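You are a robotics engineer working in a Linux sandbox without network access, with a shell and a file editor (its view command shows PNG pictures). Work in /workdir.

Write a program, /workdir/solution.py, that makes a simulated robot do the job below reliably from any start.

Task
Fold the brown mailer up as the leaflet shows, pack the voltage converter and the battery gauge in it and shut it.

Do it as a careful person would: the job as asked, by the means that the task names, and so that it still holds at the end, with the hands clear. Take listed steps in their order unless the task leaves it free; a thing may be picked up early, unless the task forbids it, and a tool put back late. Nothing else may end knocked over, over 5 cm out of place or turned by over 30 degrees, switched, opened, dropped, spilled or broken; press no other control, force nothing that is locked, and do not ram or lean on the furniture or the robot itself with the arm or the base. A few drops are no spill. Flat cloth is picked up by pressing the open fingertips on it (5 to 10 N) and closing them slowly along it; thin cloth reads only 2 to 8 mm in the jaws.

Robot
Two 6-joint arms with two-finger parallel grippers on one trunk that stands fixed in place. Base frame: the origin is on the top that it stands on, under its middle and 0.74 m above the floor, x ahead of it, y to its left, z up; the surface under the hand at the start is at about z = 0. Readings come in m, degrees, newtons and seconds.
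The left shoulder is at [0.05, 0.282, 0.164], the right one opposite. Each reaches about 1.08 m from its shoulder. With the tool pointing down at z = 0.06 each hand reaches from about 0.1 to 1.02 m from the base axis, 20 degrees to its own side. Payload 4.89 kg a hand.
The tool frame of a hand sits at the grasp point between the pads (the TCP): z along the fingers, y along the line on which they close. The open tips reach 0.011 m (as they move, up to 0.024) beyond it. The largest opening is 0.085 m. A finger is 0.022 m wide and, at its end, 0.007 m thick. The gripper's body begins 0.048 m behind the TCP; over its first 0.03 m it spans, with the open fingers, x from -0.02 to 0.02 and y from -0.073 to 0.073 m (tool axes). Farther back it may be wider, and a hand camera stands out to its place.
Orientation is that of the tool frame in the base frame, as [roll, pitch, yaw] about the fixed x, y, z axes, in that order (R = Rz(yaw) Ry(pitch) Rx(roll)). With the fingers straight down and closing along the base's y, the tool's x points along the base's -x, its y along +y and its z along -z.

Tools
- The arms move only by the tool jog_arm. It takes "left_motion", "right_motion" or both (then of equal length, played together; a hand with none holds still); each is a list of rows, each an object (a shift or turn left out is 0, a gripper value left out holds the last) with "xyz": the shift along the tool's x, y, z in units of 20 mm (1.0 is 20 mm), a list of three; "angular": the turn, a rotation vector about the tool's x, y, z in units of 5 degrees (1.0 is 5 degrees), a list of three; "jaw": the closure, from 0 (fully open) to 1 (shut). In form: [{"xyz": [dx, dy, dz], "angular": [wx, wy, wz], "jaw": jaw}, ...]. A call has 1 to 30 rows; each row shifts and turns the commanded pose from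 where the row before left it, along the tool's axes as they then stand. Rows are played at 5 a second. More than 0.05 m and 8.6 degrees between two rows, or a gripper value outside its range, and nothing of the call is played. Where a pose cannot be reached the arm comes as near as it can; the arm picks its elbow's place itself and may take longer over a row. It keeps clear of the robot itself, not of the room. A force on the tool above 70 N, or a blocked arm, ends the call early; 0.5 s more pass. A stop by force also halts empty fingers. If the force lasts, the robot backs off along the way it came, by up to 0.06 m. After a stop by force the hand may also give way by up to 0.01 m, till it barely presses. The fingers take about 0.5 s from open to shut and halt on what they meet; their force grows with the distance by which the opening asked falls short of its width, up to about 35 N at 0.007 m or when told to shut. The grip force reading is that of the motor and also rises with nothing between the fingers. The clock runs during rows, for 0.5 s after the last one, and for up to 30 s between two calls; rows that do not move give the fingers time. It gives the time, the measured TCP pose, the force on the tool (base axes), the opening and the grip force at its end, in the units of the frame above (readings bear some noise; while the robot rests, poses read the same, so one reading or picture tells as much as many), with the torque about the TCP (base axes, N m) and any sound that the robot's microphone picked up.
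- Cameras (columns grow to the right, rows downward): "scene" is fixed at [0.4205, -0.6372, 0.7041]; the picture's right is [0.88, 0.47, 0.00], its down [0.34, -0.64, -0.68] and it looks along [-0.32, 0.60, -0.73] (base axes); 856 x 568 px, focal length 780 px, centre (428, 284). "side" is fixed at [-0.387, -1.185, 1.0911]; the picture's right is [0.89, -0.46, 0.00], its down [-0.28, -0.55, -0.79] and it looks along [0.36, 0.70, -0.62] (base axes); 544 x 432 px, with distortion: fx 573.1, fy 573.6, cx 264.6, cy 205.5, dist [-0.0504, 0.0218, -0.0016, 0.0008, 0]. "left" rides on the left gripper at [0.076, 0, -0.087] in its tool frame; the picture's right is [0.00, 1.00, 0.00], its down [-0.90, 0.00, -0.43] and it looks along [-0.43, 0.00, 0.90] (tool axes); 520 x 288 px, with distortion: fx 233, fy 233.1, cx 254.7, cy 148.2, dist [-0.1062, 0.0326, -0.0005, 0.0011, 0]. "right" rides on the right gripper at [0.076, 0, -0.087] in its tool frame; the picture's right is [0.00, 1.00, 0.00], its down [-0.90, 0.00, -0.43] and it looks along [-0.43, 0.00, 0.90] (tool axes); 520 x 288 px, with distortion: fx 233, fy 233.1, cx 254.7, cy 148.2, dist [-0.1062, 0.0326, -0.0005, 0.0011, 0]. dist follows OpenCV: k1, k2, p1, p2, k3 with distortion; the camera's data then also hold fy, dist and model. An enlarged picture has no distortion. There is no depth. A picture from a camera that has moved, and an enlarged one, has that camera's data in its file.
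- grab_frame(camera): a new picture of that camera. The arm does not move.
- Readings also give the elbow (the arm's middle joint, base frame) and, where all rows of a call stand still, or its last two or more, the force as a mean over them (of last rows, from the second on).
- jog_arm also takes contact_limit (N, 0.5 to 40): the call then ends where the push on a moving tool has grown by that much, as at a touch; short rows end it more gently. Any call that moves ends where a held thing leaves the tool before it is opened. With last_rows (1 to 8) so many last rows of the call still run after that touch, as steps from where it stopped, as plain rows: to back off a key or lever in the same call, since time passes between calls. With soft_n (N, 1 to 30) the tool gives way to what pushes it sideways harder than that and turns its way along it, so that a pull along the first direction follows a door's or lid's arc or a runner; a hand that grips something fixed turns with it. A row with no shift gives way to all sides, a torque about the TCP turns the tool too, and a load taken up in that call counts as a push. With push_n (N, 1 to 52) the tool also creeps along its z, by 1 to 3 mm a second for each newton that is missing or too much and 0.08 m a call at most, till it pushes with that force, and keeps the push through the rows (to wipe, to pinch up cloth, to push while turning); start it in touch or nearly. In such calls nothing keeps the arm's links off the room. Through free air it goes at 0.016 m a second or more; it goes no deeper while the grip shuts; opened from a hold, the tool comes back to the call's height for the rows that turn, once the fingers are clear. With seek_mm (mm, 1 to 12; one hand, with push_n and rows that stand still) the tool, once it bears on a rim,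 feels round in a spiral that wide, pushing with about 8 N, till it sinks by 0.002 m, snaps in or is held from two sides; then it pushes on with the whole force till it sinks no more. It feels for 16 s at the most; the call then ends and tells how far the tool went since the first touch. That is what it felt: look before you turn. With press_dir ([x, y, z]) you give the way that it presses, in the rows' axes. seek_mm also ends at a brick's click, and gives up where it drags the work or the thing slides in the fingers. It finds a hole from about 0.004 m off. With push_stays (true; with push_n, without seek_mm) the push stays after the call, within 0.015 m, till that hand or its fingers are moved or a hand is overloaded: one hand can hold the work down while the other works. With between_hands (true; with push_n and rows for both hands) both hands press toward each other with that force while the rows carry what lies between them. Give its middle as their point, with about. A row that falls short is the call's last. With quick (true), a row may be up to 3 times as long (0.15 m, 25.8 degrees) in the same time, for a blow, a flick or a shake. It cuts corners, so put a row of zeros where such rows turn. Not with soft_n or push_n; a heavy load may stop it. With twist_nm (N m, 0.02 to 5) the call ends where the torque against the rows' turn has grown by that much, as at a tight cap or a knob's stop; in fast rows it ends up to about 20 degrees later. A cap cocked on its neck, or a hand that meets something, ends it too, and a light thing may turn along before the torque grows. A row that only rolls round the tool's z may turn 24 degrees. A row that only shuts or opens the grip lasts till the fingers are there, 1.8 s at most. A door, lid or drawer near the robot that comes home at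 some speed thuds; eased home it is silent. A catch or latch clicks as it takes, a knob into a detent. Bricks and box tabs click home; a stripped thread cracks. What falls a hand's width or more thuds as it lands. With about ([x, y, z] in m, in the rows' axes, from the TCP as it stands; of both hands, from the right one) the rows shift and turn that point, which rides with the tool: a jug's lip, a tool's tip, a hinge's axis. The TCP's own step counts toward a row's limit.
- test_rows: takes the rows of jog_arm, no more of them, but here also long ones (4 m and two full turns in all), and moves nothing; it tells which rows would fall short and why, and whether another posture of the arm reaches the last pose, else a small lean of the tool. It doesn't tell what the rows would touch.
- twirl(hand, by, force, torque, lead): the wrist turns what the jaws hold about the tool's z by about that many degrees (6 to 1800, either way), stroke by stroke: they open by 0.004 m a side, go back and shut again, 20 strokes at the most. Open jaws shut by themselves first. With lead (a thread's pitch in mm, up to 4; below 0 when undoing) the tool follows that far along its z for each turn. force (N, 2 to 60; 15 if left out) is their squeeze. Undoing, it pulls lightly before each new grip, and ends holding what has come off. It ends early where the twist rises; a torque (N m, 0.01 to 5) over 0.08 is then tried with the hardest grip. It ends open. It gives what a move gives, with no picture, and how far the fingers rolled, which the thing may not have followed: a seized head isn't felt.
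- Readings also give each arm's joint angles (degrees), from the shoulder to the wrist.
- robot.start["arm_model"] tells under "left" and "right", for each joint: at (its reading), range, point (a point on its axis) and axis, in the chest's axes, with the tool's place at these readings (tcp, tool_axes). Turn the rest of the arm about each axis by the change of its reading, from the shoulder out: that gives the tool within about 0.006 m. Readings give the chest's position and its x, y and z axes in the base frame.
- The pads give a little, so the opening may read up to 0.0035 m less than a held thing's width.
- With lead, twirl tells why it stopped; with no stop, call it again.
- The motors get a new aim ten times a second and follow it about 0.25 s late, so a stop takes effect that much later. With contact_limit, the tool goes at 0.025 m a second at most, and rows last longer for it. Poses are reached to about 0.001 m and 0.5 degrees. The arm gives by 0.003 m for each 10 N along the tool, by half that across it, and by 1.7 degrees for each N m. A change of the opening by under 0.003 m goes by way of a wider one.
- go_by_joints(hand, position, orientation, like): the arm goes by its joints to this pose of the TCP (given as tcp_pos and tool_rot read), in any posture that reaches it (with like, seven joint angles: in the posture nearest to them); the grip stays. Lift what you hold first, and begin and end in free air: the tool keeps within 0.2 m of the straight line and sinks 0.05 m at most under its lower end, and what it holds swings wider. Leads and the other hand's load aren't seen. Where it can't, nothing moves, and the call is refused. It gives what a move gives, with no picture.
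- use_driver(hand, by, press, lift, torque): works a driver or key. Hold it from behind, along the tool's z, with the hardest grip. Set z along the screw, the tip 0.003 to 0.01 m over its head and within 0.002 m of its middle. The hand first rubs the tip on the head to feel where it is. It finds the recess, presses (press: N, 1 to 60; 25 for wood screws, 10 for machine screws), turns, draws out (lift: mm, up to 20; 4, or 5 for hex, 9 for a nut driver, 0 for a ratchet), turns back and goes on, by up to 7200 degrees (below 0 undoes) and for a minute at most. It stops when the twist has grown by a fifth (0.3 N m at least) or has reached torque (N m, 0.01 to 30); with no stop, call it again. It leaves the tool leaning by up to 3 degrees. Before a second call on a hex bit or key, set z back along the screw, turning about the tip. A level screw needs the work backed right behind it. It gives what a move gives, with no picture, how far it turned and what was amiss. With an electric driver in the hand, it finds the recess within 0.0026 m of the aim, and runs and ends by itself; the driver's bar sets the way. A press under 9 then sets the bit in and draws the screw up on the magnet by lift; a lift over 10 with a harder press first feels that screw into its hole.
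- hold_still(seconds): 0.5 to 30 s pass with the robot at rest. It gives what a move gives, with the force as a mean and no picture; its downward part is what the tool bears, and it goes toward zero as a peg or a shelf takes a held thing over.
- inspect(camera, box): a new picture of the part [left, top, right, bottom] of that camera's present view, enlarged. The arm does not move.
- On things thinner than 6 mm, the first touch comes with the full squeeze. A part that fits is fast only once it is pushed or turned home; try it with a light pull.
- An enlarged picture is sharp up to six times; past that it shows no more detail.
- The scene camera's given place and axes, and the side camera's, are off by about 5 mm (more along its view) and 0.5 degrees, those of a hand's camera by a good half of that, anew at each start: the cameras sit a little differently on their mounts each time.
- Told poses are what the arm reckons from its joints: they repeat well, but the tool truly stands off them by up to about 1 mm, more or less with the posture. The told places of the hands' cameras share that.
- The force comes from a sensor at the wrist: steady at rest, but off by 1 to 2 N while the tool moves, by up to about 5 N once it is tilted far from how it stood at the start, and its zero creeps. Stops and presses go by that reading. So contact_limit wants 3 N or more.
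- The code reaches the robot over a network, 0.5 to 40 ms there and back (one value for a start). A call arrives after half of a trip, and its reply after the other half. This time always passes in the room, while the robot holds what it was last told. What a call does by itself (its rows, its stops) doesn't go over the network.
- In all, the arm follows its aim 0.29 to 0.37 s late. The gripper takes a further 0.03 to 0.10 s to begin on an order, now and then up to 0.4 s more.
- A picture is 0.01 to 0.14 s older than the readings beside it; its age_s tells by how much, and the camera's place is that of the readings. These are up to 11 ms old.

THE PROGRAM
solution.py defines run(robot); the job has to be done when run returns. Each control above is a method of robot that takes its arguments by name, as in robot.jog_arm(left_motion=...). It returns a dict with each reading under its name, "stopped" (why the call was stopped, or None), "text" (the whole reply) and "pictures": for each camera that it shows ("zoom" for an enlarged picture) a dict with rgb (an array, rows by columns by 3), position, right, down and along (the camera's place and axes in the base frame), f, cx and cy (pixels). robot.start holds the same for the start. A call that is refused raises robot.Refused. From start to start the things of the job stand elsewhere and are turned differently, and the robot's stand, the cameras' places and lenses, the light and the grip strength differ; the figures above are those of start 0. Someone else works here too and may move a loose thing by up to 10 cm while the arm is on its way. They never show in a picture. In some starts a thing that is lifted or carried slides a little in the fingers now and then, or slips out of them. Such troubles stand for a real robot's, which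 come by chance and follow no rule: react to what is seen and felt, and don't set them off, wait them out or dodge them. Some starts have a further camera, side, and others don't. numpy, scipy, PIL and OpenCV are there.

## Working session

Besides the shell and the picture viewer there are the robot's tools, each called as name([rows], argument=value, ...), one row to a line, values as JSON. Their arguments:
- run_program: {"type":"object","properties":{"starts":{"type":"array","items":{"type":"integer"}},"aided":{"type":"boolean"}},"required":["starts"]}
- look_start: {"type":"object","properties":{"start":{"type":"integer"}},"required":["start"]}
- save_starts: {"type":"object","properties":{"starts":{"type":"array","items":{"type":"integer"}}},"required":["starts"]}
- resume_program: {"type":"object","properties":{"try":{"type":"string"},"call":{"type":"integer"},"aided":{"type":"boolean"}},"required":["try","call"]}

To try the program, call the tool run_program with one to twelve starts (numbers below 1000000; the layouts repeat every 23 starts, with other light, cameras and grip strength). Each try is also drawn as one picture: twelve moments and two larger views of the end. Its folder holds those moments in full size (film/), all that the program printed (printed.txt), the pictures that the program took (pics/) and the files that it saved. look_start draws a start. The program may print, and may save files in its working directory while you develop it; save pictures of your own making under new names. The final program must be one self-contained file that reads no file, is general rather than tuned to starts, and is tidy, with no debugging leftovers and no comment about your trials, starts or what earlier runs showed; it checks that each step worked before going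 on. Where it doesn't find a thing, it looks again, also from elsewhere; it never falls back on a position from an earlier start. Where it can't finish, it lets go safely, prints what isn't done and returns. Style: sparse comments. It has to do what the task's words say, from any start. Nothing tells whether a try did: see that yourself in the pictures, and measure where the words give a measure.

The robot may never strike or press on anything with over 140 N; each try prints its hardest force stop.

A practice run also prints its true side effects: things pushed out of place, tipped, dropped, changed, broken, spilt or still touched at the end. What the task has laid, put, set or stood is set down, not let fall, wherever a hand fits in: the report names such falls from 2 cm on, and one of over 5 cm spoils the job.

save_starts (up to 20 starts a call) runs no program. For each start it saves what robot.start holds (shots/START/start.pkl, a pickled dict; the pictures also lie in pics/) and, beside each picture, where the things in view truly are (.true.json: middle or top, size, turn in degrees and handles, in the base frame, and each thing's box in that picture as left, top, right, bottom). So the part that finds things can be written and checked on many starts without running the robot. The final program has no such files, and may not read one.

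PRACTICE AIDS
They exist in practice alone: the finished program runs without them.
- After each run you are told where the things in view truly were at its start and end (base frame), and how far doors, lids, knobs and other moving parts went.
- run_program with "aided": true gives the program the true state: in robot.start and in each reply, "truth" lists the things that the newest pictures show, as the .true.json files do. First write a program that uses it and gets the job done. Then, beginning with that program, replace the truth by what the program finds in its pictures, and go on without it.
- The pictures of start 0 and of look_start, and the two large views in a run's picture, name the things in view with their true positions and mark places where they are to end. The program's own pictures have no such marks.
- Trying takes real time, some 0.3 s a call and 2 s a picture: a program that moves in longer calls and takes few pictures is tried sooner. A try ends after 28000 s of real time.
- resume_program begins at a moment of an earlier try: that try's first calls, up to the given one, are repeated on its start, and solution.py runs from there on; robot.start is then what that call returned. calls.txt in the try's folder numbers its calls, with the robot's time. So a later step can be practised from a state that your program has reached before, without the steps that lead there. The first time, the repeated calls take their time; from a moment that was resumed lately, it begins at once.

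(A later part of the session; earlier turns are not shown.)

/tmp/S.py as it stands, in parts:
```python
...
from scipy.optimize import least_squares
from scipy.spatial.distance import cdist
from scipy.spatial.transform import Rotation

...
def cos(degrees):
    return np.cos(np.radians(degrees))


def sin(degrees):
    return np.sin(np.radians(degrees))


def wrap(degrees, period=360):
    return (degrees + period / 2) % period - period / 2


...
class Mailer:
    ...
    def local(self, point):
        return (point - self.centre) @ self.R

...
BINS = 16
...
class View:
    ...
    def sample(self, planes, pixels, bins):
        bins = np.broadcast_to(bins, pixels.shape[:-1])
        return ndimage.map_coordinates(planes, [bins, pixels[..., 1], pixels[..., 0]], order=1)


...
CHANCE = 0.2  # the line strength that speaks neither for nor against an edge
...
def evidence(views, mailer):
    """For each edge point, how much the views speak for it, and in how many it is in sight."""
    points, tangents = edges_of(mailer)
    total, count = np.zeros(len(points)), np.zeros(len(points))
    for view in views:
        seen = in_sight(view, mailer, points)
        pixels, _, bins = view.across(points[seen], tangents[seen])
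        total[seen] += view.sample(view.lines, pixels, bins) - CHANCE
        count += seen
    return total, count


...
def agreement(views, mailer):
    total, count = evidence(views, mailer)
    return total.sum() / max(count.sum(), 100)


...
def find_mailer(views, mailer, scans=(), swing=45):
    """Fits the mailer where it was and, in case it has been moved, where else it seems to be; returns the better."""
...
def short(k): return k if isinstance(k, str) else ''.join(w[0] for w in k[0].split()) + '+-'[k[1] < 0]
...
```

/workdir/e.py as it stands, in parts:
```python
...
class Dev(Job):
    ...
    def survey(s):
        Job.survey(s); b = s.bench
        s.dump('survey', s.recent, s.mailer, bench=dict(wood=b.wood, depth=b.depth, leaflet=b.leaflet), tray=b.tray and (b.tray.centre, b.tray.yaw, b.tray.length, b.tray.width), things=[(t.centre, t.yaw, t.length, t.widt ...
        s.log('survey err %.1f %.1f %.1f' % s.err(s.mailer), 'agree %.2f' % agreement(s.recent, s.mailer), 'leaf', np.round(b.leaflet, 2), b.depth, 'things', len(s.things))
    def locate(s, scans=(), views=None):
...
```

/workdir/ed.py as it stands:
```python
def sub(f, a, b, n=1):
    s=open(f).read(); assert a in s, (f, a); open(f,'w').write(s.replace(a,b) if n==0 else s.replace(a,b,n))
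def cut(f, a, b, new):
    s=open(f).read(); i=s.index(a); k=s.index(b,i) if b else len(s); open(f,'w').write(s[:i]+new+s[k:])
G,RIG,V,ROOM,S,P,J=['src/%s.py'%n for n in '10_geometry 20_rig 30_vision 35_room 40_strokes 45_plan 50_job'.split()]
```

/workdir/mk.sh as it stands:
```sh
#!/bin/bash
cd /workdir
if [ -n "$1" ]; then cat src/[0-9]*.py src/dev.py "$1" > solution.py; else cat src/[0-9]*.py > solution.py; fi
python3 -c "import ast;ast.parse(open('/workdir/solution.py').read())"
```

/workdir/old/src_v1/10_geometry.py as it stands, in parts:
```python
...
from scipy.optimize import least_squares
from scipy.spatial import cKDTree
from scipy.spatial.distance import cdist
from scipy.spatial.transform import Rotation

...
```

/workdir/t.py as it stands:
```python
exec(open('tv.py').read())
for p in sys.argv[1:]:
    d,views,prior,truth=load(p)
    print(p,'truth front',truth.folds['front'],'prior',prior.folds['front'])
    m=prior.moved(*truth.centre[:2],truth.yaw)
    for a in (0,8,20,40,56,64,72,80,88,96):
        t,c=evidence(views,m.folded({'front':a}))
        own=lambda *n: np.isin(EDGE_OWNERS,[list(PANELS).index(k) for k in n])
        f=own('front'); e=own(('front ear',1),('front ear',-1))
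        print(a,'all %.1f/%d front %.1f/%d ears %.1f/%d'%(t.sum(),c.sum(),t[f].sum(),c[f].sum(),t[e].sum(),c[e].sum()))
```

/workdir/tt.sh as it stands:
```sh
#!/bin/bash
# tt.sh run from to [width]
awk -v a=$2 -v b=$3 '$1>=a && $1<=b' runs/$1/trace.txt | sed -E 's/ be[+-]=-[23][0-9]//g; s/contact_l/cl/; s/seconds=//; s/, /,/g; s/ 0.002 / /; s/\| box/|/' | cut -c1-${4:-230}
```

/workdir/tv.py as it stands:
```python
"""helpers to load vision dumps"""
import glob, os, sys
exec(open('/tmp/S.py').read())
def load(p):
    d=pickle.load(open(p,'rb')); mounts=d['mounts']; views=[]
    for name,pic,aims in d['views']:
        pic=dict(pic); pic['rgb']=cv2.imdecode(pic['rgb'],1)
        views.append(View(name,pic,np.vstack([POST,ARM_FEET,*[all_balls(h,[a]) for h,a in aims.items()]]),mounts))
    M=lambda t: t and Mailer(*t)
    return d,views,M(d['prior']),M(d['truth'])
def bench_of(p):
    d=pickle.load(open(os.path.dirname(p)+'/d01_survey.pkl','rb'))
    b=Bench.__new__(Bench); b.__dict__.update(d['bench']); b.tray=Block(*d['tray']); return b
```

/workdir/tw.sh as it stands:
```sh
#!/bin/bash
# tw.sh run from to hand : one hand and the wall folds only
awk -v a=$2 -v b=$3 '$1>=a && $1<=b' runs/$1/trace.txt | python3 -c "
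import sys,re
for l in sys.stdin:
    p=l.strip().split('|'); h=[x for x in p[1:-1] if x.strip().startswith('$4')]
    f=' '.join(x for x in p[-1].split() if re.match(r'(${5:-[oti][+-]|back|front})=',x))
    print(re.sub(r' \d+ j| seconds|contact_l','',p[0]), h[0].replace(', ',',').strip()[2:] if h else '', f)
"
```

```bash
cd /workdir; python3 - <<'E'
from ed import *
sub(V,"""        total[seen] += view.sample(view.lines, pixels, bins) - CHANCE
        count += seen
""","""        # Edges that fall on one line of the picture share its vote.
        spots = np.column_stack([pixels, 3 * np.cos(2 * np.pi * bins / BINS), 3 * np.sin(2 * np.pi * bins / BINS)])
        share = 1 / np.maximum(0, 1 - cKDTree(spots).query(spots, 8, distance_upper_bound=3.5)[0] / 3.5).sum(1)
        total[seen] += share * (view.sample(view.lines, pixels, bins) - CHANCE)
        count[seen] += share
""")
sub(G,"from scipy.spatial.distance import cdist\n","from scipy.spatial import cKDTree\nfrom scipy.spatial.distance import cdist\n")
E
./mk.sh e0.py; cp solution.py /tmp/S.py;  python3 t.py $(ls runs/051_start6/d*locate.pkl | head -1)  $(ls runs/051_start13/d*locate.pkl | sed -n '2p;6p'); ls runs/049_start*/d*locate.pkl | wc -l;  ls runs/051_start*/d*locate.pkl | wc -l
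```

```text
runs/051_start6/d04_locate.pkl truth front 0.0 prior 0
0 all 226.5/951 front 15.1/107 ears 18.4/65
8 all 223.5/948 front 15.7/106 ears 14.7/62
20 all 216.1/944 front 12.9/107 ears 10.3/59
40 all 203.4/939 front 4.2/107 ears 6.5/54
56 all 198.2/940 front -0.9/106 ears 6.7/57
64 all 197.0/936 front -1.3/104 ears 5.9/55
72 all 194.7/934 front -1.5/101 ears 3.8/56
80 all 194.0/934 front -1.9/99 ears 3.6/58
88 all 203.9/921 front 4.6/92 ears 7.5/54
96 all 212.6/843 front 15.0/49 ears 10.5/32
runs/051_start13/d06_locate.pkl truth front 80.2 prior 77
0 all 193.1/850 front 6.2/106 ears 1.6/69
8 all 193.0/849 front 6.3/105 ears 1.5/69
20 all 193.6/848 front 6.4/106 ears 2.1/68
40 all 194.5/848 front 6.5/109 ears 3.3/65
56 all 203.0/844 front 12.7/105 ears 5.8/65
64 all 210.0/838 front 14.2/103 ears 11.3/62
72 all 220.4/832 front 23.7/100 ears 12.3/58
80 all 257.8/824 front 47.5/97 ears 26.1/55
88 all 224.5/772 front 29.6/69 ears 14.9/41
96 all 230.2/783 front 33.6/77 ears 14.0/42
runs/051_start13/d14_locate.pkl truth front 70.8 prior 69
0 all 240.9/938 front 21.3/103 ears 6.3/67
8 all 239.2/938 front 20.6/103 ears 5.4/67
20 all 239.6/938 front 22.9/103 ears 3.5/67
40 all 244.8/937 front 29.3/106 ears 2.6/63
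56 all 247.6/934 front 31.6/106 ears 3.2/62
64 all 248.0/933 front 28.4/103 ears 6.8/63
72 all 280.1/931 front 47.4/101 ears 19.9/63
80 all 240.0/924 front 25.9/97 ears 1.4/60
88 all 249.2/870 front 30.5/70 ears 10.1/44
96 all 238.5/873 front 23.2/74 ears 5.7/45
108
140
```

```bash
cd /workdir; cat > ev.py <<'E'
"""re-run find_mailer on locate dumps: ev.py part nparts globs"""
exec(open('tv.py').read())
k,n=int(sys.argv[1]),int(sys.argv[2])
files=sorted(f for g in sys.argv[3:] for f in glob.glob(g))[k::n]
ag=[]
for p in files:
    d,views,prior,truth=load(p)
    if not truth: continue
    m=find_mailer(views,prior,d['scans']); a=agreement(views,m); ag.append(a)
    e=(*(truth.local(m.centre)[:2]*1000),wrap(m.yaw-truth.yaw))
    names={'front','back',*(nm for s in d['scans'] for nm in s[0])}-{'floor'}
    off={nm:(round(m.folds[nm]),round(truth.folds[nm])) for nm in names if abs(m.folds[nm]-truth.folds[nm])>7 and not (nm[0] in('top','inner') and truth.folds['outer',nm[1]]>80)}
    if max(map(abs,e))>2.2 or off or a<.2: print(p[5:].replace('_start','/').replace('_locate.pkl',''),'%.1f %.1f %.1f'%e,'a%.2f'%a,' '.join('%s=%d/%d'%(short(k),*v) for k,v in off.items()),flush=True)
print('agree',np.percentile(ag,[0,5,25,50,75]).round(2),len(ag))
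E
export OMP_NUM_THREADS=1; (timeout 570 python3 ev.py 0 2 'runs/049_start*/d*locate.pkl' 'runs/051_start*/d*locate.pkl' > a.txt 2>&1 & timeout 570 python3 ev.py 1 2 'runs/049_start*/d*locate.pkl' 'runs/051_start*/d*locate.pkl' > b.txt 2>&1; wait); sort a.txt b.txt | cut -c1-110
```

```text
049/0/d19 0.8 -2.4 -0.3 a0.28 
049/0/d22 0.5 -2.2 -0.3 a0.37 
049/0/d26 0.2 -2.5 0.5 a0.38 
049/0/d28 -0.2 -2.4 0.3 a0.38 
049/0/d29 0.1 -2.5 0.4 a0.39 
049/0/d30 -0.1 -2.4 0.3 a0.38 
049/0/d31 0.2 -2.8 0.4 a0.39 
049/13/d12 -0.3 1.3 -0.0 a0.34 front=70/78
049/13/d18 0.1 -0.2 0.1 a0.30 fe+=95/88 be+=104/88
049/13/d19 -0.7 -0.9 -0.0 a0.30 front=100/80
049/20/d18 0.4 -0.2 0.2 a0.39 fe-=94/87
049/3/d14 1.6 0.2 0.1 a0.34 back=12/20
049/3/d25 -0.2 1.1 0.0 a0.40 be-=105/91
049/5/d18 -1.3 -0.3 -0.5 a0.40 fe-=95/87
049/5/d23 -0.0 -1.0 -0.5 a0.26 be+=99/92 fe+=96/88
049/5/d40 -2.0 2.2 -0.2 a0.38 lid=83/91
049/6/d06 -32.7 -37.2 89.1 a0.04 
049/6/d12 -33.0 -34.0 88.9 a0.04 
049/6/d29 0.1 -2.5 -0.9 a0.33 be-=106/89
049/6/d30 0.4 -2.7 -0.5 a0.31 
051/0/d44 0.4 -3.1 -0.9 a0.19 fe-=11/88 be-=106/87 back=95/81 be+=-14/-30
051/0/d46 1.3 -2.2 -1.0 a0.18 back=93/81
051/0/d48 0.0 -1.5 0.6 a0.36 i-=79/71 fe-=103/88 t-=25/34
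051/0/d49 0.1 -1.3 0.4 a0.37 i-=79/71 t-=25/34 fe-=0/88
051/0/d50 0.1 -1.3 0.5 a0.36 i-=78/71 t-=26/34
051/0/d51 0.2 -1.5 0.5 a0.36 i-=80/71 t-=24/34 fe-=-28/88
051/0/d52 0.1 -1.5 0.5 a0.36 i-=80/71 fe-=0/88 t-=24/34 be-=-22/88
051/0/d53 0.1 -1.2 0.6 a0.36 i-=80/71 be-=-23/88 t-=23/34
051/0/d54 0.1 -1.1 0.6 a0.37 i-=80/71 t-=24/34
051/13/d08 0.2 0.1 -0.2 a0.34 front=93/80
051/13/d12 0.7 1.1 0.2 a0.37 front=89/81
051/13/d16 -0.3 -0.4 0.6 a0.19 be-=107/-31 be+=87/-31 front=92/64
051/13/d18 -0.6 -0.8 -0.4 a0.23 front=90/64 be-=-7/-31 back=99/91 be+=-23/-31
051/13/d20 -0.5 -0.3 -0.5 a0.24 be-=-22/-31 back=102/90 front=91/64
051/13/d21 -0.3 0.1 -0.4 a0.23 front=92/64 be-=-22/-31 back=102/90 be+=-24/-31
051/13/d22 -0.7 -0.3 -0.4 a0.22 be-=-21/-31 be+=-24/-31 fe-=81/-1 back=102/90 front=95/64
051/13/d23 -0.4 -0.1 -0.4 a0.23 front=94/64 be-=-21/-31 back=102/90 be+=-23/-31
051/13/d24 -0.4 0.1 -0.4 a0.23 be-=-21/-31 be+=-24/-31 fe-=82/-1 back=102/90 front=94/64
051/13/d25 -0.4 0.1 -0.3 a0.23 front=94/64 be-=-21/-31 back=102/90 be+=-23/-31
051/16/d06 139.1 -22.0 -89.0 a0.02 
051/16/d08 138.1 -37.4 -91.9 a0.01 
051/16/d10 138.1 -36.4 -91.4 a0.06 
051/16/d12 36.8 -35.6 -88.4 a0.01 
051/16/d15 -28.9 -37.6 -87.8 a0.04 front=26/0
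051/16/d17 34.1 -35.1 -88.7 a0.06 
051/16/d19 33.5 -37.7 -89.8 a0.04 
051/16/d21 33.0 -36.7 -89.5 a0.05 front=9/0
051/16/d23 29.4 97.6 -87.7 a0.05 front=23/0
051/16/d26 35.0 -37.5 -88.7 a0.04 
051/16/d28 -32.7 -37.3 -90.6 a0.06 
051/16/d30 34.2 -36.1 -88.5 a0.03 
051/16/d32 33.3 -37.3 -89.5 a0.05 
051/16/d34 33.9 -37.4 -89.5 a0.04 
051/16/d37 103.6 33.9 -89.3 a0.02 
051/16/d39 139.4 -32.1 -90.8 a0.04 
051/16/d41 33.1 -36.0 -89.5 a0.03 
051/16/d43 0.8 -0.8 179.8 a0.24 
051/16/d45 0.7 -0.1 -179.6 a0.21 
051/16/d47 0.5 -0.1 179.8 a0.23 
051/16/d49 36.3 -35.6 -87.8 a0.03 
051/16/d57 -1.1 0.6 -0.8 a0.27 front=88/79
051/16/d63 1.2 -0.1 0.5 a0.32 front=98/79 fe-=79/89 fe+=96/0 be-=-20/88
051/16/d65 0.1 -0.5 0.7 a0.30 be-=-21/88 fe-=82/89 fe+=95/0 front=105/63
051/16/d66 0.0 -0.5 0.7 a0.30 front=106/63 fe-=80/89 fe+=95/0 be-=-21/88
051/16/d67 0.1 -0.4 0.7 a0.30 be-=-21/88 fe-=73/89 fe+=96/0 front=106/63
051/16/d68 0.1 -0.5 0.7 a0.31 front=105/63 fe+=95/0
051/16/d69 0.2 -0.4 0.6 a0.30 be-=-21/88 fe+=95/0 front=106/63
051/16/d70 0.1 -0.5 0.6 a0.30 front=106/63 fe-=81/89 fe+=95/0 be-=-21/88
051/16/d71 -0.3 -0.5 0.7 a0.30 fe+=95/0 front=107/63
051/20/d15 0.5 0.1 -0.6 a0.23 back=94/84
051/20/d17 0.9 0.4 0.3 a0.22 back=95/84
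051/20/d20 1.5 0.5 -0.2 a0.23 back=94/84
051/20/d23 1.2 0.2 -0.3 a0.23 back=95/84
051/20/d24 1.6 0.7 -0.4 a0.22 back=95/84
051/20/d29 1.3 0.1 0.4 a0.22 back=95/84
051/3/d17 1.5 -0.1 -0.3 a0.32 back=13/21
051/3/d58 1.8 -4.6 5.6 a0.20 
051/3/d60 -8.5 -6.0 0.7 a0.23 lid=34/54 back=98/88
051/3/d61 3.1 -0.2 0.9 a0.27 
051/3/d63 1.6 -0.1 0.5 a0.25 front=81/90
051/3/d65 -0.4 -1.4 0.3 a0.18 front=62/91
051/3/d67 -0.5 0.1 -0.5 a0.18 front=58/91
051/6/d06 1.1 -0.4 0.0 a0.25 front=93/0
051/6/d08 1.0 -0.4 -0.1 a0.25 front=92/0
051/6/d10 1.2 -0.3 -0.1 a0.25 front=92/0
051/6/d12 0.9 -0.3 -0.1 a0.25 front=93/0
051/6/d14 0.8 -0.4 -0.0 a0.25 front=92/0
051/6/d16 1.0 -0.4 -0.1 a0.25 front=92/0
051/6/d18 1.1 -0.4 -0.0 a0.25 front=92/0
051/6/d20 0.8 -0.2 -0.1 a0.26 front=92/0
agree [0.01 0.04 0.24 0.28 0.36] 124
agree [0.02 0.06 0.25 0.29 0.36] 124
```

```bash
cd /workdir; ./tw.sh 051_start0 497 552 r '[oti]-|back|front|[fb]e-|w-' | cut -c1-170
```

```text
497 R=1    back=88 be-=-30 front=74
498 L=18    back=88 be-=-30 front=74
500 L=10 =12    back=88 be-=-30 front=74
501 L=2    back=88 be-=-30 front=74
502 L=2    back=87 be-=-30 front=88
503 R=29   [-123.6,100.2,37.3] o0.0 F[-0.1,0.1,0.7] back=87 be-=-30 front=88
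504 R=1   [-122.9,101.1,40.0] o0.0 F[-0.8,0.3,0.6] back=87 be-=-30 front=88
505 R=30   [-70.9,5.9,45.2] o0.0 F[0.0,-1.0,1.2] back=87 be-=134 front=88
506 R=2   [-60.4,15.6,45.3] o0.0 F[0.1,-0.7,1.1] back=84 be-=153 front=88
507 1851 h=4   [-60.4,15.7,45.3] o0.0 F[0.4,-0.6,1.3] back=84 be-=153 front=88
508 R=14   [-132.1,9.7,55.1] o0.0 F[0.0,-0.2,1.1] back=83 be-=89 front=88
509 R=14   [-130.6,-89.4,54.2] o0.0 F[-0.4,-0.3,0.7] back=83 be-=89 front=88
510 R=20   [-64.3,-25.3,55.9] o0.0 F[-0.3,0.4,1.0] back=83 be-=89 front=88 fe-=152
511 1868 h=4   [-64.1,-25.8,55.9] o0.0 F[-0.1,0.4,0.6] back=83 be-=89 front=88 fe-=153
512 R=9   [-130.0,-20.0,66.2] o0.0 F[0.7,0.0,0.2] back=83 be-=89 front=88 fe-=88
513 R=12   [-165.2,104.0,105.2] o85.1 F[-0.4,-0.3,1.1] back=83 be-=89 front=88 fe-=88
514 R=18   [-164.7,104.8,104.4] o85.1 F[0.1,-0.8,0.7] back=93 be-=89 front=88 fe-=88
515 R=12   [-84.7,-25.2,240.2] o85.1 F[-0.2,-0.1,0.3] back=93 be-=89 front=88 fe-=88
517 R=12   [-249.3,-9.8,34.6] o0.0 F[0.3,-0.1,0.9] back=93 be-=89 front=88 fe-=88
518 R=1   [-248.5,-9.2,33.4] o0.0 F[0.5,-0.2,1.3] back=93 be-=89 front=88 fe-=88
519 L=5   [-251.9,-7.9,33.4] o0.0 F[0.1,-0.4,1.0] back=92 be-=89 front=89 fe-=88
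520 R=3   [-219.8,-10.8,41.9] o0.0 F[-10.3,1.4,2.1] back=92 be-=89 o-=2 t-=2 front=89 fe-=88
521 L=7   [-211.5,-11.8,42.3] o0.0 F[-2.6,0.1,0.6] back=91 be-=89 o-=15 t-=11 front=89 i-=10 fe-=88
522 R=30   [-115.5,-12.5,130.8] o0.0 F[-1.2,-0.1,0.8] w-=5 back=80 be-=88 o-=78 t-=8 front=89 i-=7 fe-=88
523 R=24   [-84.9,-12.6,57.2] o9.5 F[0.9,-0.9,-2.4] w-=5 back=81 be-=90 o-=90 t-=61 front=90 i-=118 fe-=90
524 R=3   [-84.9,-12.6,57.4] o9.2 F[0.4,-0.9,-2.7] w-=5 back=81 be-=90 o-=90 t-=61 front=90 i-=118 fe-=90
525 R=2   [-84.6,-12.7,55.9] o9.2 F[-1.1,0.0,2.5] w-=5 back=81 be-=90 o-=90 t-=61 front=90 i-=118 fe-=90
526 R=2   [-84.6,-12.2,54.8] o9.2 F[-1.6,3.0,8.3] w-=5 back=81 be-=90 o-=90 t-=61 front=90 i-=118 fe-=90
527 R=2   [-84.4,-12.1,54.2] o9.2 F[-1.3,3.5,14.8] w-=5 back=81 be-=90 o-=90 t-=61 front=89 i-=118 fe-=90
528 R=2   [-84.4,-12.3,54.2] o9.2 F[-2.8,3.4,20.6] w-=5 back=81 be-=90 o-=90 t-=62 front=89 i-=118 fe-=90
529 R=2   [-84.2,-12.6,51.7] o9.2 F[-6.1,1.7,23.0] w-=5 back=81 be-=90 o-=90 t-=62 front=89 i-=118 fe-=90
530 R=2   [-85.3,-12.8,48.8] o9.2 F[-5.7,0.8,23.0] w-=5 back=81 be-=90 o-=90 t-=62 front=89 i-=117 fe-=90
531 R=2   [-85.3,-13.2,45.3] o9.2 F[-4.0,-0.3,22.8] w-=5 back=81 be-=90 o-=90 t-=63 front=89 i-=117 fe-=90
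532 R=2   [-85.3,-13.2,42.8] o9.2 F[-3.0,-0.2,22.8] w-=5 back=81 be-=90 o-=90 t-=64 front=89 i-=116 fe-=90
533 R=4   [-84.7,-13.3,42.9] o9.2 F[0.3,-0.9,1.0] w-=5 back=81 be-=90 o-=90 t-=64 front=89 i-=116 fe-=90
534 R=2   [-84.8,-12.3,42.9] o30.5 F[1.4,-1.1,0.5] w-=5 back=81 be-=89 o-=89 t-=56 front=89 i-=109 fe-=89
535 R=5   [-83.7,-13.0,56.2] o10.1 F[0.8,-0.6,-5.5] w-=5 back=81 be-=90 o-=90 t-=58 front=89 i-=120 fe-=90
536 R=3   [-83.8,-13.0,56.0] o9.2 F[1.0,-1.0,-6.9] w-=5 back=81 be-=90 o-=90 t-=59 front=89 i-=120 fe-=90
537 R=2   [-83.8,-12.9,53.8] o9.2 F[1.1,-1.3,-3.4] w-=5 back=81 be-=90 o-=90 t-=60 front=89 i-=120 fe-=90
538 R=2   [-83.7,-13.1,51.7] o9.2 F[1.2,-0.8,-0.1] w-=5 back=81 be-=90 o-=90 t-=60 front=89 i-=120 fe-=90
539 R=2   [-84.9,-12.5,49.6] o9.2 F[1.3,-0.2,3.1] w-=5 back=81 be-=90 o-=90 t-=60 front=89 i-=119 fe-=90
540 R=2   [-84.6,-12.4,48.6] o9.2 F[-0.9,1.4,9.4] w-=5 back=81 be-=90 o-=90 t-=61 front=89 i-=119 fe-=90
541 R=2   [-84.4,-12.6,48.5] o9.2 F[-3.3,1.2,16.6] w-=5 back=81 be-=90 o-=90 t-=61 front=89 i-=119 fe-=90
542 R=2   [-84.4,-12.7,48.3] o9.2 F[-5.4,1.8,23.6] w-=5 back=81 be-=90 o-=90 t-=61 front=89 i-=118 fe-=90
543 R=2   [-84.4,-12.5,45.5] o9.2 F[-4.3,0.2,23.9] w-=5 back=81 be-=90 o-=90 t-=62 front=89 i-=118 fe-=90
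544 R=2   [-84.4,-12.7,42.6] o9.2 F[-4.0,-0.5,24.6] w-=5 back=81 be-=90 o-=90 t-=63 front=89 i-=117 fe-=90
545 R=3   [-85.0,-12.2,42.9] o9.2 F[0.9,-1.4,2.9] w-=5 back=81 be-=90 o-=90 t-=63 front=89 i-=116 fe-=90
546 R=2   [-84.7,-12.2,42.0] o30.5 F[0.9,-0.6,1.3] w-=5 back=81 be-=89 o-=89 t-=55 front=88 i-=110 fe-=89
547 R=3   [-84.6,-20.6,101.6] o30.5 F[0.0,-0.1,-0.3] w-=5 back=81 be-=87 o-=52 t-=35 front=88 i-=72 fe-=88
548 L=2   [-84.6,-21.3,101.7] o30.5 F[-0.1,-0.2,0.1] w-=5 back=81 be-=87 o-=52 t-=35 front=80 i-=71 fe-=88
549 L=3   [-84.6,-21.3,101.7] o30.5 F[-0.3,-0.3,0.0] w-=5 back=81 be-=87 o-=52 t-=35 front=80 i-=71 fe-=88
550 R=3   [-85.1,-29.1,155.7] o30.5 F[-0.0,0.2,-0.2] w-=5 back=81 be-=87 o-=52 t-=35 front=80 i-=71 fe-=88
551 L=18   [-84.9,-29.1,156.2] o30.5 F[-0.1,-0.2,-0.1] w-=5 back=81 be-=87 o-=52 t-=35 front=80 i-=71 fe-=88
552 R=27    w-=5 back=81 be-=87 o-=52 t-=35 front=80 i-=71 fe-=88
```

```bash
cd /workdir; for r in 051_start3 051_start20 051_start0 051_start16; do echo == $r; grep -n "heard: click\|did not click\|rolling the ends$" runs/$r/log.txt | cut -c1-60 | tr '\n' ';'; echo; done; ./tw.sh 051_start20 197 236 l '[oti]-|back|front|[fb]e-|w-' | cut -c1-170
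```

```text
== 051_start3
30:[230] t=655 rolling the ends;34:   [274] ['heard: click'];36:[296] t=857 rolling the ends;40:   [343] ['heard: click'];
== 051_start20
13:[129] t=382 rolling the ends;15:   [161] ['heard: click'];18:[182] t=528 rolling the ends;22:   [228] ['heard: click'];
== 051_start0
65:[479] t=1755 rolling the ends;69:rolling the ends: the wall's tab did not click home;71:[560] t=1974 rolling the ends;75:   [608] ['heard: click'];78:[629] t=2232 rolling the ends;81:[635] t=2284 rolling the ends;84:[644] t=2336 rolling the ends;87:[652] t=2378 rolling the ends;90:[660] t=2421 rolling the ends;93:[668] t=2464 rolling the ends;
== 051_start16
110:[815] t=2904 rolling the ends;114:rolling the ends: the wall's tab did not click home;116:[894] t=3115 rolling the ends;120:[909] t=3180 rolling the ends;123:[916] t=3220 rolling the ends;126:[924] t=3255 rolling the ends;129:[932] t=3290 rolling the ends;132:[940] t=3337 rolling the ends;135:[948] t=3381 rolling the ends;
197 R=19    front=91 back=88 be-=-31
198 R=24    front=91 back=88 be-=-31
200 R=10 =12    front=91 back=88 be-=-31
201 R=2    front=90 back=88 be-=-31
202 R=1    front=90 back=88 be-=-31
203 L=27   [-123.2,97.7,41.5] o0.0 F[1.5,2.8,1.0] front=90 back=88 be-=-31
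204 L=1   [-125.3,98.0,40.5] o0.0 F[1.8,2.4,1.0] front=90 back=88 be-=-31
205 L=30   [-71.0,5.7,45.2] o0.0 F[-0.8,0.5,-0.3] front=89 back=88 be-=136
206 L=2   [-60.7,15.5,45.0] o0.0 F[-0.3,0.4,-0.1] front=89 back=88 be-=157
207 624 h=4   [-60.9,15.5,44.9] o0.0 F[0.1,0.4,-0.5] front=89 back=88 be-=157
208 L=14   [-132.0,12.2,54.7] o0.0 F[1.4,2.6,0.1] front=89 back=88 be-=91
209 L=14   [-131.9,-86.1,54.3] o0.0 F[0.3,0.9,0.3] front=89 back=88 be-=91
210 L=20   [-64.2,-26.7,55.4] o0.0 F[-0.6,1.4,-0.5] front=89 back=88 fe-=152 be-=91
211 640 h=4   [-64.3,-26.7,55.5] o0.0 F[-0.7,1.3,-0.4] front=89 back=88 fe-=152 be-=91
212 L=9   [-129.8,-21.7,65.7] o0.0 F[0.1,1.4,-0.1] front=89 back=88 fe-=88 be-=91
213 L=13   [-165.7,104.2,104.3] o84.8 F[0.4,1.1,0.6] front=89 back=88 fe-=88 be-=91
214 L=18   [-165.3,104.1,104.6] o84.8 F[0.5,0.2,0.2] front=89 back=91 fe-=88 be-=91
215 L=11   [-85.9,-25.9,241.2] o84.8 F[-0.3,0.3,-0.1] front=89 back=91 fe-=88 be-=91
217 L=12   [-248.1,-9.9,33.9] o0.0 F[1.4,1.9,0.3] front=89 back=91 fe-=88 be-=91
218 R=5   [-250.2,-9.4,34.0] o0.0 F[0.9,1.9,0.0] front=89 back=91 fe-=88 be-=91
219 L=3   [-218.8,-9.9,43.1] o0.0 F[-5.3,2.6,1.9] front=89 back=91 fe-=88 be-=91 t-=6 i-=6
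220 R=7   [-211.2,-9.8,41.4] o0.0 F[0.4,1.7,-0.4] front=89 back=91 fe-=88 be-=91 o-=16 t-=9 i-=8
221 L=30   [-115.5,-11.7,130.9] o0.0 F[-0.1,1.0,0.5] front=90 back=91 fe-=88 be-=91 o-=76 t-=8 i-=7 w-=4
222 L=24   [-82.7,-11.9,57.1] o13.7 F[2.4,0.8,-3.2] front=89 back=91 fe-=89 be-=89 o-=89 t-=73 i-=100 w-=4
223 L=3   [-84.8,-12.1,56.6] o9.7 F[2.4,-0.5,-3.7] front=89 back=91 fe-=90 be-=90 o-=90 t-=70 i-=110 w-=4
224 L=2   [-84.4,-11.9,55.1] o9.7 F[2.3,-0.3,-2.0] front=89 back=91 fe-=90 be-=90 o-=90 t-=71 i-=109 w-=4
225 L=2   [-85.8,-11.9,52.8] o9.7 F[1.3,-0.1,2.2] front=89 back=91 fe-=90 be-=90 o-=90 t-=72 i-=108 w-=4
226 L=2   [-85.8,-12.1,52.0] o9.7 F[3.3,-0.7,6.5] front=89 back=91 fe-=90 be-=90 o-=90 t-=72 i-=108 w-=4
227 L=2   [-85.8,-12.1,51.6] o9.7 F[1.1,-4.9,14.9] front=89 back=91 fe-=90 be-=90 o-=90 t-=75 i-=105 w-=4
228 L=2   [-85.7,-11.6,50.1] o9.7 F[1.1,-4.9,17.7] front=89 back=91 fe-=90 be-=90 o-=90 t-=80 i-=100 w-=4
229 L=3   [-85.5,-11.5,50.2] o9.7 F[0.6,-0.7,1.1] front=89 back=91 fe-=90 be-=89 o-=90 t-=80 i-=100 w-=4
230 L=2   [-86.9,-12.3,50.4] o29.6 F[-0.4,0.1,-0.3] front=89 back=91 fe-=89 be-=89 o-=90 t-=80 i-=99 w-=4
231 L=3   [-86.1,-19.9,109.9] o29.6 F[-0.2,-0.5,-0.6] front=89 back=91 fe-=89 be-=89 o-=90 t-=80 i-=99 w-=4
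232 L=6   [-81.7,-9.0,119.1] o0.0 F[0.0,-0.3,0.3] front=89 back=91 fe-=89 be-=89 o-=90 t-=80 i-=99 w-=4
233 L=1   [-82.4,-8.4,95.5] o0.0 F[-0.6,-0.1,-0.1] front=89 back=91 fe-=89 be-=89 o-=90 t-=80 i-=99 w-=4
234 L=14 =12 STOP  [-82.7,-9.0,87.7] o0.0 F[-0.2,0.0,1.4] front=89 back=91 fe-=89 be-=89 o-=90 t-=84 i-=95 w-=4
235 L=2   [-82.6,-14.0,117.1] o0.0 F[-0.3,-0.3,-0.6] front=89 back=91 fe-=89 be-=89 o-=90 t-=84 i-=95 w-=4
236 R=2   [-82.5,-14.3,116.9] o0.0 F[-0.2,-0.4,-0.3] front=89 back=91 fe-=89 be-=89 o-=90 t-=84 i-=95 w-=4
```

```bash
cd /workdir; ./lg.sh 051_start16 740 150 900; ./tw.sh 051_start16 838 866 r '[oti]-|back|front|[fb]e-|w-' | cut -c1-150;  ./tw.sh 051_start16 838 840 l '[oti]-|back|front|[fb]e-|w-' | cut -c1-150
```

```text
[741] P l-1 r17 4,69 ; [768] slide
[794] seen err -0.3 1.2 -0.4 moved -14 -11 -5 agree 0.30 | true floor=0 back=11 | est ; [794] P l1 r15 2,20
[815] seen err -0.7 0.3 -0.3 moved 1 5 1 agree 0.26 | true w+=-26 | est w+=0 ; [815] slide
[830] seen err 0.2 1.3 0.3 moved -1 1 1 agree 0.25 | true w+=-26 | est w+=0 ; [830] P r-1 r15 4,3,0,2,0,6
rolling the ends: the wall's tab did not click home
[894] seen err 1.2 -0.0 0.5 moved 1 3 3 agree 0.31 | true front=79 w+=-26 be-=88 w-=6 | est front=98 fe+=87 w+=0 i-=78 fe-=-1 w-=0 ; [894] slide
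rolling the ends: the fingers did not close on the card
838 R=30   [-72.1,3.9,42.6] o0.0 F[-2.5,-1.9,0.3] be-=133 t-=3 back=88 front=89
839 R=2   [-61.4,13.5,42.7] o0.0 F[-1.6,-2.9,0.6] be-=152 t-=3 back=86 front=89
840 2987 h=4   [-61.4,13.5,42.7] o0.0 F[-1.2,-2.6,0.4] be-=152 t-=3 back=86 front=89
841 R=14   [-132.6,9.2,52.7] o0.0 F[0.1,-3.5,-0.1] be-=88 t-=3 back=85 front=89
842 R=11   [-132.3,-87.2,53.8] o0.0 F[-0.3,-2.7,0.6] be-=88 t-=3 back=85 front=89
843 R=29   [-63.6,-27.8,55.3] o0.0 F[-1.8,-0.6,-0.2] be-=88 t-=3 back=85 fe-=154 front=89
844 3004 h=4   [-63.6,-27.9,55.3] o0.0 F[-1.4,-0.6,-0.2] be-=88 t-=3 back=85 fe-=155 front=89
845 R=15   [-130.4,-22.2,65.0] o0.0 F[0.2,-2.4,-0.4] be-=88 t-=3 back=85 fe-=90 front=89
846 R=13   [-166.1,102.2,104.2] o85.1 F[-0.2,-2.3,0.7] be-=88 t-=3 back=85 fe-=90 front=89
847 R=18   [-165.6,102.1,104.2] o85.1 F[0.2,-2.7,-0.4] be-=88 t-=3 back=93 fe-=89 front=89
848 R=12   [-84.1,-27.4,240.6] o85.1 F[-0.5,-0.7,0.4] be-=88 t-=3 back=93 fe-=89 front=89
850 R=30   [-248.7,-15.6,31.6] o0.0 F[-0.3,-2.8,0.2] be-=88 t-=3 back=93 fe-=89 front=89
851 L=5   [-251.7,-9.9,31.4] o0.0 F[-1.1,-2.5,0.5] be-=88 t-=3 back=92 fe-=89 front=89
852 R=3   [-217.7,-9.9,40.2] o0.0 F[-8.2,-1.8,3.1] be-=88 t-=18 o-=-7 i-=14 back=92 fe-=89 front=89
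853 L=7   [-210.4,-15.6,39.6] o0.0 F[-3.0,-2.6,0.7] be-=88 t-=15 o-=13 i-=9 back=92 fe-=89 front=89
854 R=30   [-116.0,-14.5,128.1] o0.0 F[-2.3,-2.6,0.0] w-=6 be-=88 t-=12 o-=77 i-=6 back=80 fe-=89 front=89
855 R=24   [-84.7,-14.5,52.4] o9.2 F[-5.4,0.4,-5.6] w-=6 be-=90 t-=61 o-=90 i-=119 back=80 fe-=90 front=89
856 R=3   [-84.7,-14.2,52.6] o9.2 F[-5.5,-0.0,-5.6] w-=6 be-=90 t-=61 o-=90 i-=119 back=80 fe-=90 front=89
857 R=2   [-85.3,-14.4,50.6] o9.2 F[-5.3,0.4,-2.1] w-=6 be-=90 t-=61 o-=90 i-=119 back=80 fe-=90 front=89
858 R=2   [-85.5,-14.7,49.6] o9.2 F[-4.7,0.8,3.7] w-=6 be-=90 t-=61 o-=90 i-=119 back=80 fe-=90 front=89
859 R=2   [-85.3,-14.8,49.5] o9.2 F[-7.1,2.1,13.0] w-=6 be-=90 t-=61 o-=90 i-=119 back=80 fe-=90 front=89
860 R=2   [-85.3,-13.9,49.4] o9.2 F[-5.9,5.0,21.3] w-=6 be-=90 t-=61 o-=90 i-=119 back=80 fe-=90 front=89
861 R=2   [-85.1,-14.4,48.0] o9.2 F[-8.9,3.7,26.4] w-=6 be-=90 t-=61 o-=90 i-=118 back=80 fe-=90 front=89
862 R=2   [-84.8,-14.9,45.1] o9.2 F[-10.4,4.1,26.6] w-=6 be-=90 t-=62 o-=90 i-=118 back=80 fe-=90 front=89
863 R=2   [-85.1,-15.3,42.5] o9.2 F[-8.1,2.3,27.1] w-=6 be-=90 t-=62 o-=90 i-=117 back=80 fe-=90 front=89
864 R=2   [-85.0,-15.6,39.9] o9.2 F[-7.1,1.9,27.3] w-=6 be-=90 t-=63 o-=90 i-=116 back=80 fe-=90 front=89
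865 R=3   [-85.2,-16.1,39.8] o9.2 F[-3.9,-2.3,2.5] w-=6 be-=90 t-=63 o-=90 i-=116 back=80 fe-=90 front=89
866 R=2   [-84.3,-16.0,39.9] o30.4 F[0.3,-0.9,1.0] w-=6 be-=89 t-=55 o-=89 i-=110 back=80 fe-=89 front=89
838 R=30   [38.8,-52.0,49.3] o2.9 F[1.0,0.2,-0.6] be-=133 t-=3 back=88 front=89
839 R=2   [38.8,-52.1,49.3] o2.9 F[1.1,0.3,-0.7] be-=152 t-=3 back=86 front=89
840 2987 h=4   [38.8,-52.0,49.3] o2.9 F[0.7,0.5,-0.5] be-=152 t-=3 back=86 front=89
```

```bash
cd /workdir; ./tt.sh 051_start3 473 486 210; ./tt.sh 051_start3 534 584 250 | sed -E 's/ [oti][+-]=[0-9]+//g; s/ [fb]e[+-]=[0-9]+//g'
```

```text
473 1458 j R=1  | 0.226 -0.06 178.0 0 fe+=89 front=87 t+=86 o+=90 i+=93 be+=89 back=85 fe-=89 o-=90 be-=89 t-=81 i-=98 w-=89
474 1467 j L=29  | l [-32.2,-59.9,103.9] o30.1 F[-0.7,0.6,-1.8] | 0.226 -0.06 178.0 0 fe+=89 front=87 t+=86 o+=90 i+=93 be+=89 back=85 fe-=89 o-=90 be-=89 t-=81 i-=98 w-=89
475 1468 j L=1  | l [-33.8,-58.6,103.8] o30.1 F[-0.7,-0.2,-2.0] | 0.226 -0.06 178.0 0 fe+=89 front=87 t+=86 o+=90 i+=93 be+=89 back=85 fe-=89 o-=90 be-=89 t-=81 i-=98 w-=89
477 1472 j L=10 cl=12  | l [-33.8,-55.1,49.3] o30.1 F[-0.6,-0.1,-0.9] | 0.226 -0.06 178.0 0 fe+=89 front=87 t+=86 o+=90 i+=93 be+=89 back=85 fe-=89 o-=90 be-=89 t-=81 i-=98 w-=89
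478 1474 j L=2  | l [-33.9,-54.2,49.3] o2.8 F[-1.6,-0.6,1.9] | 0.226 -0.059 178.0 0 fe+=89 front=87 t+=86 o+=90 i+=93 be+=89 back=85 fe-=89 o-=90 be-=89 t-=81 i-=98 w-=89
479 1475 j L=1  | l [-33.5,-52.5,50.1] o2.8 F[-1.3,0.6,-1.4] | 0.226 -0.06 178.0 0 fe+=89 front=88 t+=86 o+=90 i+=93 be+=89 back=85 fe-=89 o-=90 be-=89 t-=81 i-=98 w-=89
480 1483 j R=30  | l [-34.5,-52.7,49.9] o2.8 F[-1.2,0.6,-2.1] | 0.225 -0.06 178.0 0 fe+=89 front=88 t+=86 o+=90 i+=93 be+=89 back=85 fe-=89 o-=90 be-=89 t-=81 i-=98 w-=89
481 1487 j R=30 STOP | l [-34.5,-52.7,50.0] o2.8 F[-1.6,0.5,-2.6] | r [219.7,176.9,262.7] o85.1 F[2.0,-0.2,-0.2] | 0.225 -0.06 178.0 0 fe+=89 front=88 t+=86 o+=90 i+=93 be+=89 back=85 fe-=89 o-=90 be-=89 t-=81 
482 1488 j L=2  | l [-34.5,-52.7,49.9] o30.1 F[-1.4,0.3,-2.1] | r [219.5,176.8,262.6] o85.1 F[1.7,-0.0,-0.1] | 0.225 -0.06 178.0 0 fe+=89 front=88 t+=86 o+=90 i+=93 be+=89 back=85 fe-=89 o-=90 be-=89 t-=81 i-=9
483 1490 j L=3  | l [-34.4,-53.9,104.7] o30.1 F[-0.5,-0.1,-2.1] | r [219.5,176.8,262.6] o85.1 F[1.9,-0.3,0.2] | 0.225 -0.06 178.0 0 fe+=89 front=88 t+=86 o+=90 i+=93 be+=89 back=85 fe-=89 o-=90 be-=89 t-=81 i-=
484 1497 j L=29  | r [219.5,176.9,262.6] o85.1 F[2.0,-0.3,-0.4] | 0.225 -0.06 178.0 0 fe+=89 front=88 t+=86 o+=90 i+=93 be+=89 back=85 fe-=89 o-=90 be-=89 t-=81 i-=98 w-=89
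485 1504 j R=27  | 0.225 -0.06 178.0 0 fe+=89 front=88 t+=86 o+=90 i+=93 be+=89 back=85 fe-=89 o-=90 be-=89 t-=81 i-=98 w-=89
486 1504 j R=1  | 0.225 -0.06 178.0 0 fe+=89 front=88 t+=86 o+=90 i+=93 be+=89 back=85 fe-=89 o-=90 be-=89 t-=81 i-=98 w-=89
534 1646 j R=22  | 0.256 0.011 -161.0 0 front=89 w+=90 back=83 w-=88
535 1656 j L=27  | l [-44.3,-57.6,99.8] o29.7 F[-0.7,1.5,-1.2] | 0.256 0.011 -161.0 0 front=89 w+=90 back=83 w-=88
536 1656 j L=1  | l [-45.3,-54.2,101.9] o29.7 F[-0.5,1.6,-1.3] | 0.256 0.011 -161.0 0 front=89 w+=90 back=83 w-=88
538 1661 j L=10 cl=12  | l [-45.0,-53.2,47.1] o29.7 F[-0.6,1.1,-1.2] | 0.256 0.011 -161.0 0 front=89 w+=90 back=83 w-=88
539 1662 j L=2  | l [-44.0,-53.6,47.0] o2.8 F[-1.1,1.7,-1.7] | 0.257 0.011 -161.0 1 front=88 w+=90 back=83 w-=88
540 1663 j L=1  | l [-44.2,-52.5,47.2] o2.8 F[-1.3,0.9,-0.9] | 0.257 0.01 -161.0 0 front=88 w+=90 back=83 w-=88
541 1668 j R=19  | l [-44.4,-52.7,47.3] o2.8 F[-0.4,1.9,-1.5] | r [44.9,85.6,249.7] o39.9 F[0.5,1.1,0.4] | 0.257 0.01 -161.0 0 front=88 w+=90 back=83 w-=88
542 1669 j R=1  | l [-44.1,-51.8,47.3] o2.8 F[-0.6,2.1,-1.2] | r [47.1,87.7,249.7] o39.9 F[0.3,0.9,0.2] | 0.257 0.011 -161.0 0 front=88 w+=90 back=83 w-=88
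543 1672 j R=9 cl=12  | l [-44.1,-51.8,47.3] o2.8 F[-0.5,2.3,-1.1] | r [46.1,80.9,200.1] o39.9 F[0.8,0.5,0.8] | 0.257 0.011 -161.0 0 front=88 w+=90 back=83 w-=88
544 1673 j R=2  | l [-44.0,-51.7,47.3] o2.8 F[0.1,2.1,-1.3] | r [46.2,81.0,200.2] o2.8 F[1.0,0.7,1.4] | 0.257 0.011 -161.0 0 front=88 w+=90 back=83 lid=-2 w-=88
545 1678 j R=17  | l [-43.9,-51.6,47.1] o3.2 F[-0.0,2.7,-1.3] | r [47.3,33.4,172.2] o2.8 F[2.4,-1.8,2.1] | 0.257 0.011 -161.0 0 front=89 w+=90 back=83 flap=79 w-=88
546 1681 h 3  | l [-44.0,-51.6,47.2] o3.2 F[-0.2,2.4,-1.8] | r [47.1,33.4,172.2] o2.8 F[2.6,-1.6,2.2] | 0.257 0.011 -161.0 0 front=89 w+=90 back=83 flap=79 w-=88
547 1683 j R=8  | l [-43.7,-51.6,47.6] o2.8 F[0.8,2.7,-0.7] | r [47.1,51.9,194.4] o2.8 F[0.2,-0.8,0.8] | 0.257 0.011 -161.0 0 front=88 w+=90 back=83 flap=40 w-=88
548 1685 j R=2  | l [-43.8,-51.7,47.5] o3.2 F[0.2,2.2,-0.6] | r [47.1,51.9,194.4] o30.1 F[1.5,-0.1,0.8] | 0.257 0.011 -161.0 0 front=88 w+=90 back=83 flap=40 w-=88
549 1686 j R=3  | l [-43.8,-51.7,47.5] o3.2 F[0.3,2.2,-1.1] | r [70.4,25.9,236.9] o30.1 F[1.8,-0.1,0.7] | 0.257 0.011 -161.0 0 front=88 w+=90 back=83 flap=40 w-=88
550 1688 j L=2  | l [-43.8,-51.7,47.4] o30.1 F[-0.1,2.2,-1.8] | r [70.3,25.9,236.8] o30.1 F[1.6,-0.0,0.7] | 0.257 0.011 -161.0 0 front=88 w+=90 back=83 flap=40 w-=88
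551 1689 j L=3  | l [-67.4,-53.2,97.2] o30.1 F[-0.1,2.5,-2.5] | r [70.2,25.8,236.8] o30.1 F[1.7,-0.2,0.8] | 0.257 0.011 -161.0 0 front=88 w+=90 back=83 flap=40 w-=88
552 1696 j L=27  | r [70.3,25.9,236.8] o30.1 F[1.5,-0.1,1.2] | 0.257 0.011 -161.0 0 front=88 w+=90 back=83 flap=40 w-=88
553 1701 j R=22  | 0.257 0.011 -161.0 0 front=88 w+=90 back=83 flap=40 w-=88
554 1702 j R=1  | 0.257 0.011 -161.0 0 front=88 w+=90 back=83 flap=40 w-=88
555 1707 j L=20  | l [-6.3,-26.9,285.8] o84.7 F[-0.8,0.4,-2.0] | 0.257 0.011 -161.0 0 front=88 w+=90 back=83 flap=40 w-=88
557 1712 j L=20  | 0.257 0.011 -161.0 0 front=88 w+=90 back=83 flap=40 w-=88
558 1717 j R=22  | r [38.7,-12.3,289.0] o85.1 F[1.2,-0.5,0.1] | 0.257 0.011 -161.0 0 front=88 w+=90 back=83 flap=40 w-=88
559 1718 j R=1  | r [37.1,-13.0,287.0] o85.1 F[1.2,-0.5,0.6] | 0.257 0.011 -161.0 0 front=88 w+=90 back=83 flap=40 w-=88
561 1724 j R=22  | 0.257 0.011 -161.0 0 front=88 w+=90 back=83 flap=40 w-=88
562 1743 j R=26  | r [102.2,1.7,117.8] o0.0 F[0.9,0.7,1.4] | 0.257 0.011 -161.0 0 front=88 w+=90 back=83 flap=40 w-=88
563 1744 j R=1  | r [99.8,1.0,116.8] o0.0 F[1.3,0.3,1.4] | 0.257 0.011 -161.0 0 front=88 w+=90 back=83 flap=40 w-=88
565 1746 j R=1  | r [100.7,1.3,94.5] o0.0 F[1.1,0.6,1.6] | 0.257 0.011 -161.0 0 front=88 w+=90 back=83 flap=40 w-=88
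566 1749 j R=8 cl=4.0 STOP | r [100.2,1.1,82.4] o0.0 F[1.6,0.8,1.9] | 0.257 0.011 -161.0 0 front=88 w+=90 back=83 flap=40 w-=88
567 1751 j R=6 push_n=30 push_stay=True  | r [99.6,1.0,81.9] o0.0 F[3.9,5.6,28.7] | 0.257 0.011 -161.0 0 front=88 w+=90 back=83 flap=40 w-=88
568 1758 j L=29  | l [-9.3,72.9,207.2] o45.5 F[-1.0,-1.6,0.9] | r [99.4,0.7,81.8] o0.0 F[3.7,4.3,28.3] | 0.257 0.011 -161.0 0 front=88 w+=90 back=83 lid=-4 flap=49 w-=88
569 1760 j L=7 cl=25  | l [-9.6,56.1,196.5] o45.5 F[-0.2,-0.6,-1.5] | r [99.4,0.6,81.8] o0.0 F[3.6,4.0,28.4] | 0.257 0.011 -161.0 0 front=88 w+=90 back=83 flap=44 w-=88
570 1762 j L=8 cl=25 STOP | l [-9.7,41.7,190.6] o47.6 F[0.6,0.3,5.7] | r [99.7,0.4,81.9] o0.0 F[2.6,4.1,29.1] | 0.257 0.011 -161.0 0 front=88 w+=90 back=83 lid=9 flap=40 w-=88
571 1764 j L=5 STOP | l [-9.1,57.7,196.0] o44.8 F[0.4,-0.0,-2.0] | r [99.6,0.3,81.9] o0.0 F[2.7,4.2,29.2] | 0.257 0.011 -161.0 0 front=88 w+=90 back=84 flap=41 w-=88
572 1765 j L=2  | l [-9.7,72.0,206.8] o44.8 F[-0.3,-1.3,-1.7] | r [99.7,0.2,81.9] o0.0 F[2.8,3.8,28.8] | 0.257 0.011 -161.0 0 front=88 w+=90 back=84 lid=-2 flap=39 w-=88
573 1766 j L=3  | l [-9.7,95.7,256.1] o44.8 F[-0.2,-0.7,-1.9] | r [99.7,0.2,81.9] o0.0 F[2.8,3.6,28.8] | 0.257 0.011 -161.0 0 front=88 w+=90 back=84 flap=38 w-=88
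574 1767 j R=3  | l [-9.7,95.3,256.5] o44.8 F[-0.3,-0.9,-1.7] | r [124.1,1.3,120.3] o0.0 F[1.2,0.3,0.8] | 0.257 0.011 -161.0 0 front=88 w+=90 back=84 flap=38 w-=88
575 1774 j L=27  | r [123.7,1.2,120.5] o0.0 F[1.6,0.6,0.7] | 0.257 0.011 -161.0 0 front=88 w+=90 back=84 flap=38 w-=88
576 1781 j R=26  | 0.257 0.011 -161.0 0 front=88 w+=90 back=84 flap=38 w-=88
577 1782 j R=1  | 0.257 0.011 -161.0 0 front=88 w+=90 back=84 flap=38 w-=88
578 1786 j L=20  | l [-7.7,-26.1,286.8] o84.0 F[-0.8,-0.6,-2.1] | 0.257 0.011 -161.0 0 front=88 w+=90 back=84 flap=38 w-=88
579 1787 j L=1  | l [-6.7,-27.2,287.1] o84.0 F[-1.0,-0.1,-2.6] | 0.257 0.011 -161.0 0 front=88 w+=90 back=84 flap=38 w-=88
581 1792 j L=20  | 0.257 0.011 -161.0 0 front=88 w+=90 back=84 flap=38 w-=88
582 1798 j R=22  | r [35.0,-12.3,282.8] o85.1 F[1.2,-0.4,0.6] | 0.257 0.011 -161.0 0 front=88 w+=90 back=84 flap=38 w-=88
583 1798 j R=1  | r [37.1,-12.0,286.8] o85.1 F[1.3,-0.8,0.2] | 0.257 0.011 -161.0 0 front=88 w+=90 back=84 flap=38 w-=88
```

```bash
cd /workdir; ls runs/051_start6/ | grep -v pkl; sed -n '46,49p' runs/051_start6/calls.txt | cut -c1-300; ./tt.sh 051_start6 45 49 200; ls runs/051_start6/pics | head -30 | tr '\n' ' '; ls runs/051_start6/film | tr '\n' ' '
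```

```text
calls.txt
film
film.png
log.txt
pics
printed.txt
solution.py
trace.txt
46 127.8 s jog_arm
47 131.2 s jog_arm
48 132.5 s jog_arm
49 139.7 s jog_arm
45 116 j R=6 push_n=32 push_stay=True  | r [28.3,18.3,27.4] o0.0 F[7.8,-4.7,34.0] | 0.159 0.144 -99.0 0 
46 128 j L=30  | r [28.0,18.4,27.4] o0.0 F[7.6,-3.3,32.6] | 0.159 0.144 -99.0 0 
47 131 j L=30 STOP | r [28.9,18.4,28.5] o0.0 F[1.1,-1.0,3.4] | 0.159 0.145 -99.0 0 
48 132 j R=3  | r [10.7,35.6,75.9] o0.0 F[0.3,-1.2,0.4] | 0.159 0.145 -99.0 0 
49 140 j R=28  | 0.159 0.145 -99.0 0 
000_left.json 000_left.png 000_right.json 000_right.png 000_scene.json 000_scene.png 000_side.json 000_side.png 004_left.json 004_left.png 006_left.json 006_left.png 010_left.json 010_left.png 015_right.json 015_right.png 018_right.json 018_right.png 020_right.json 020_right.png 026_left.json 026_left.png 032_right.json 032_right.png 038_left.json 038_left.png 057_right.json 057_right.png 070_left.json 070_left.png 00_0s.png 01_26s.png 02_48s.png 03_77s.png 04_100s.png 05_149s.png 06_191s.png 07_244s.png 08_292s.png 09_367s.png 10_437s.png 11_545s.png 
```

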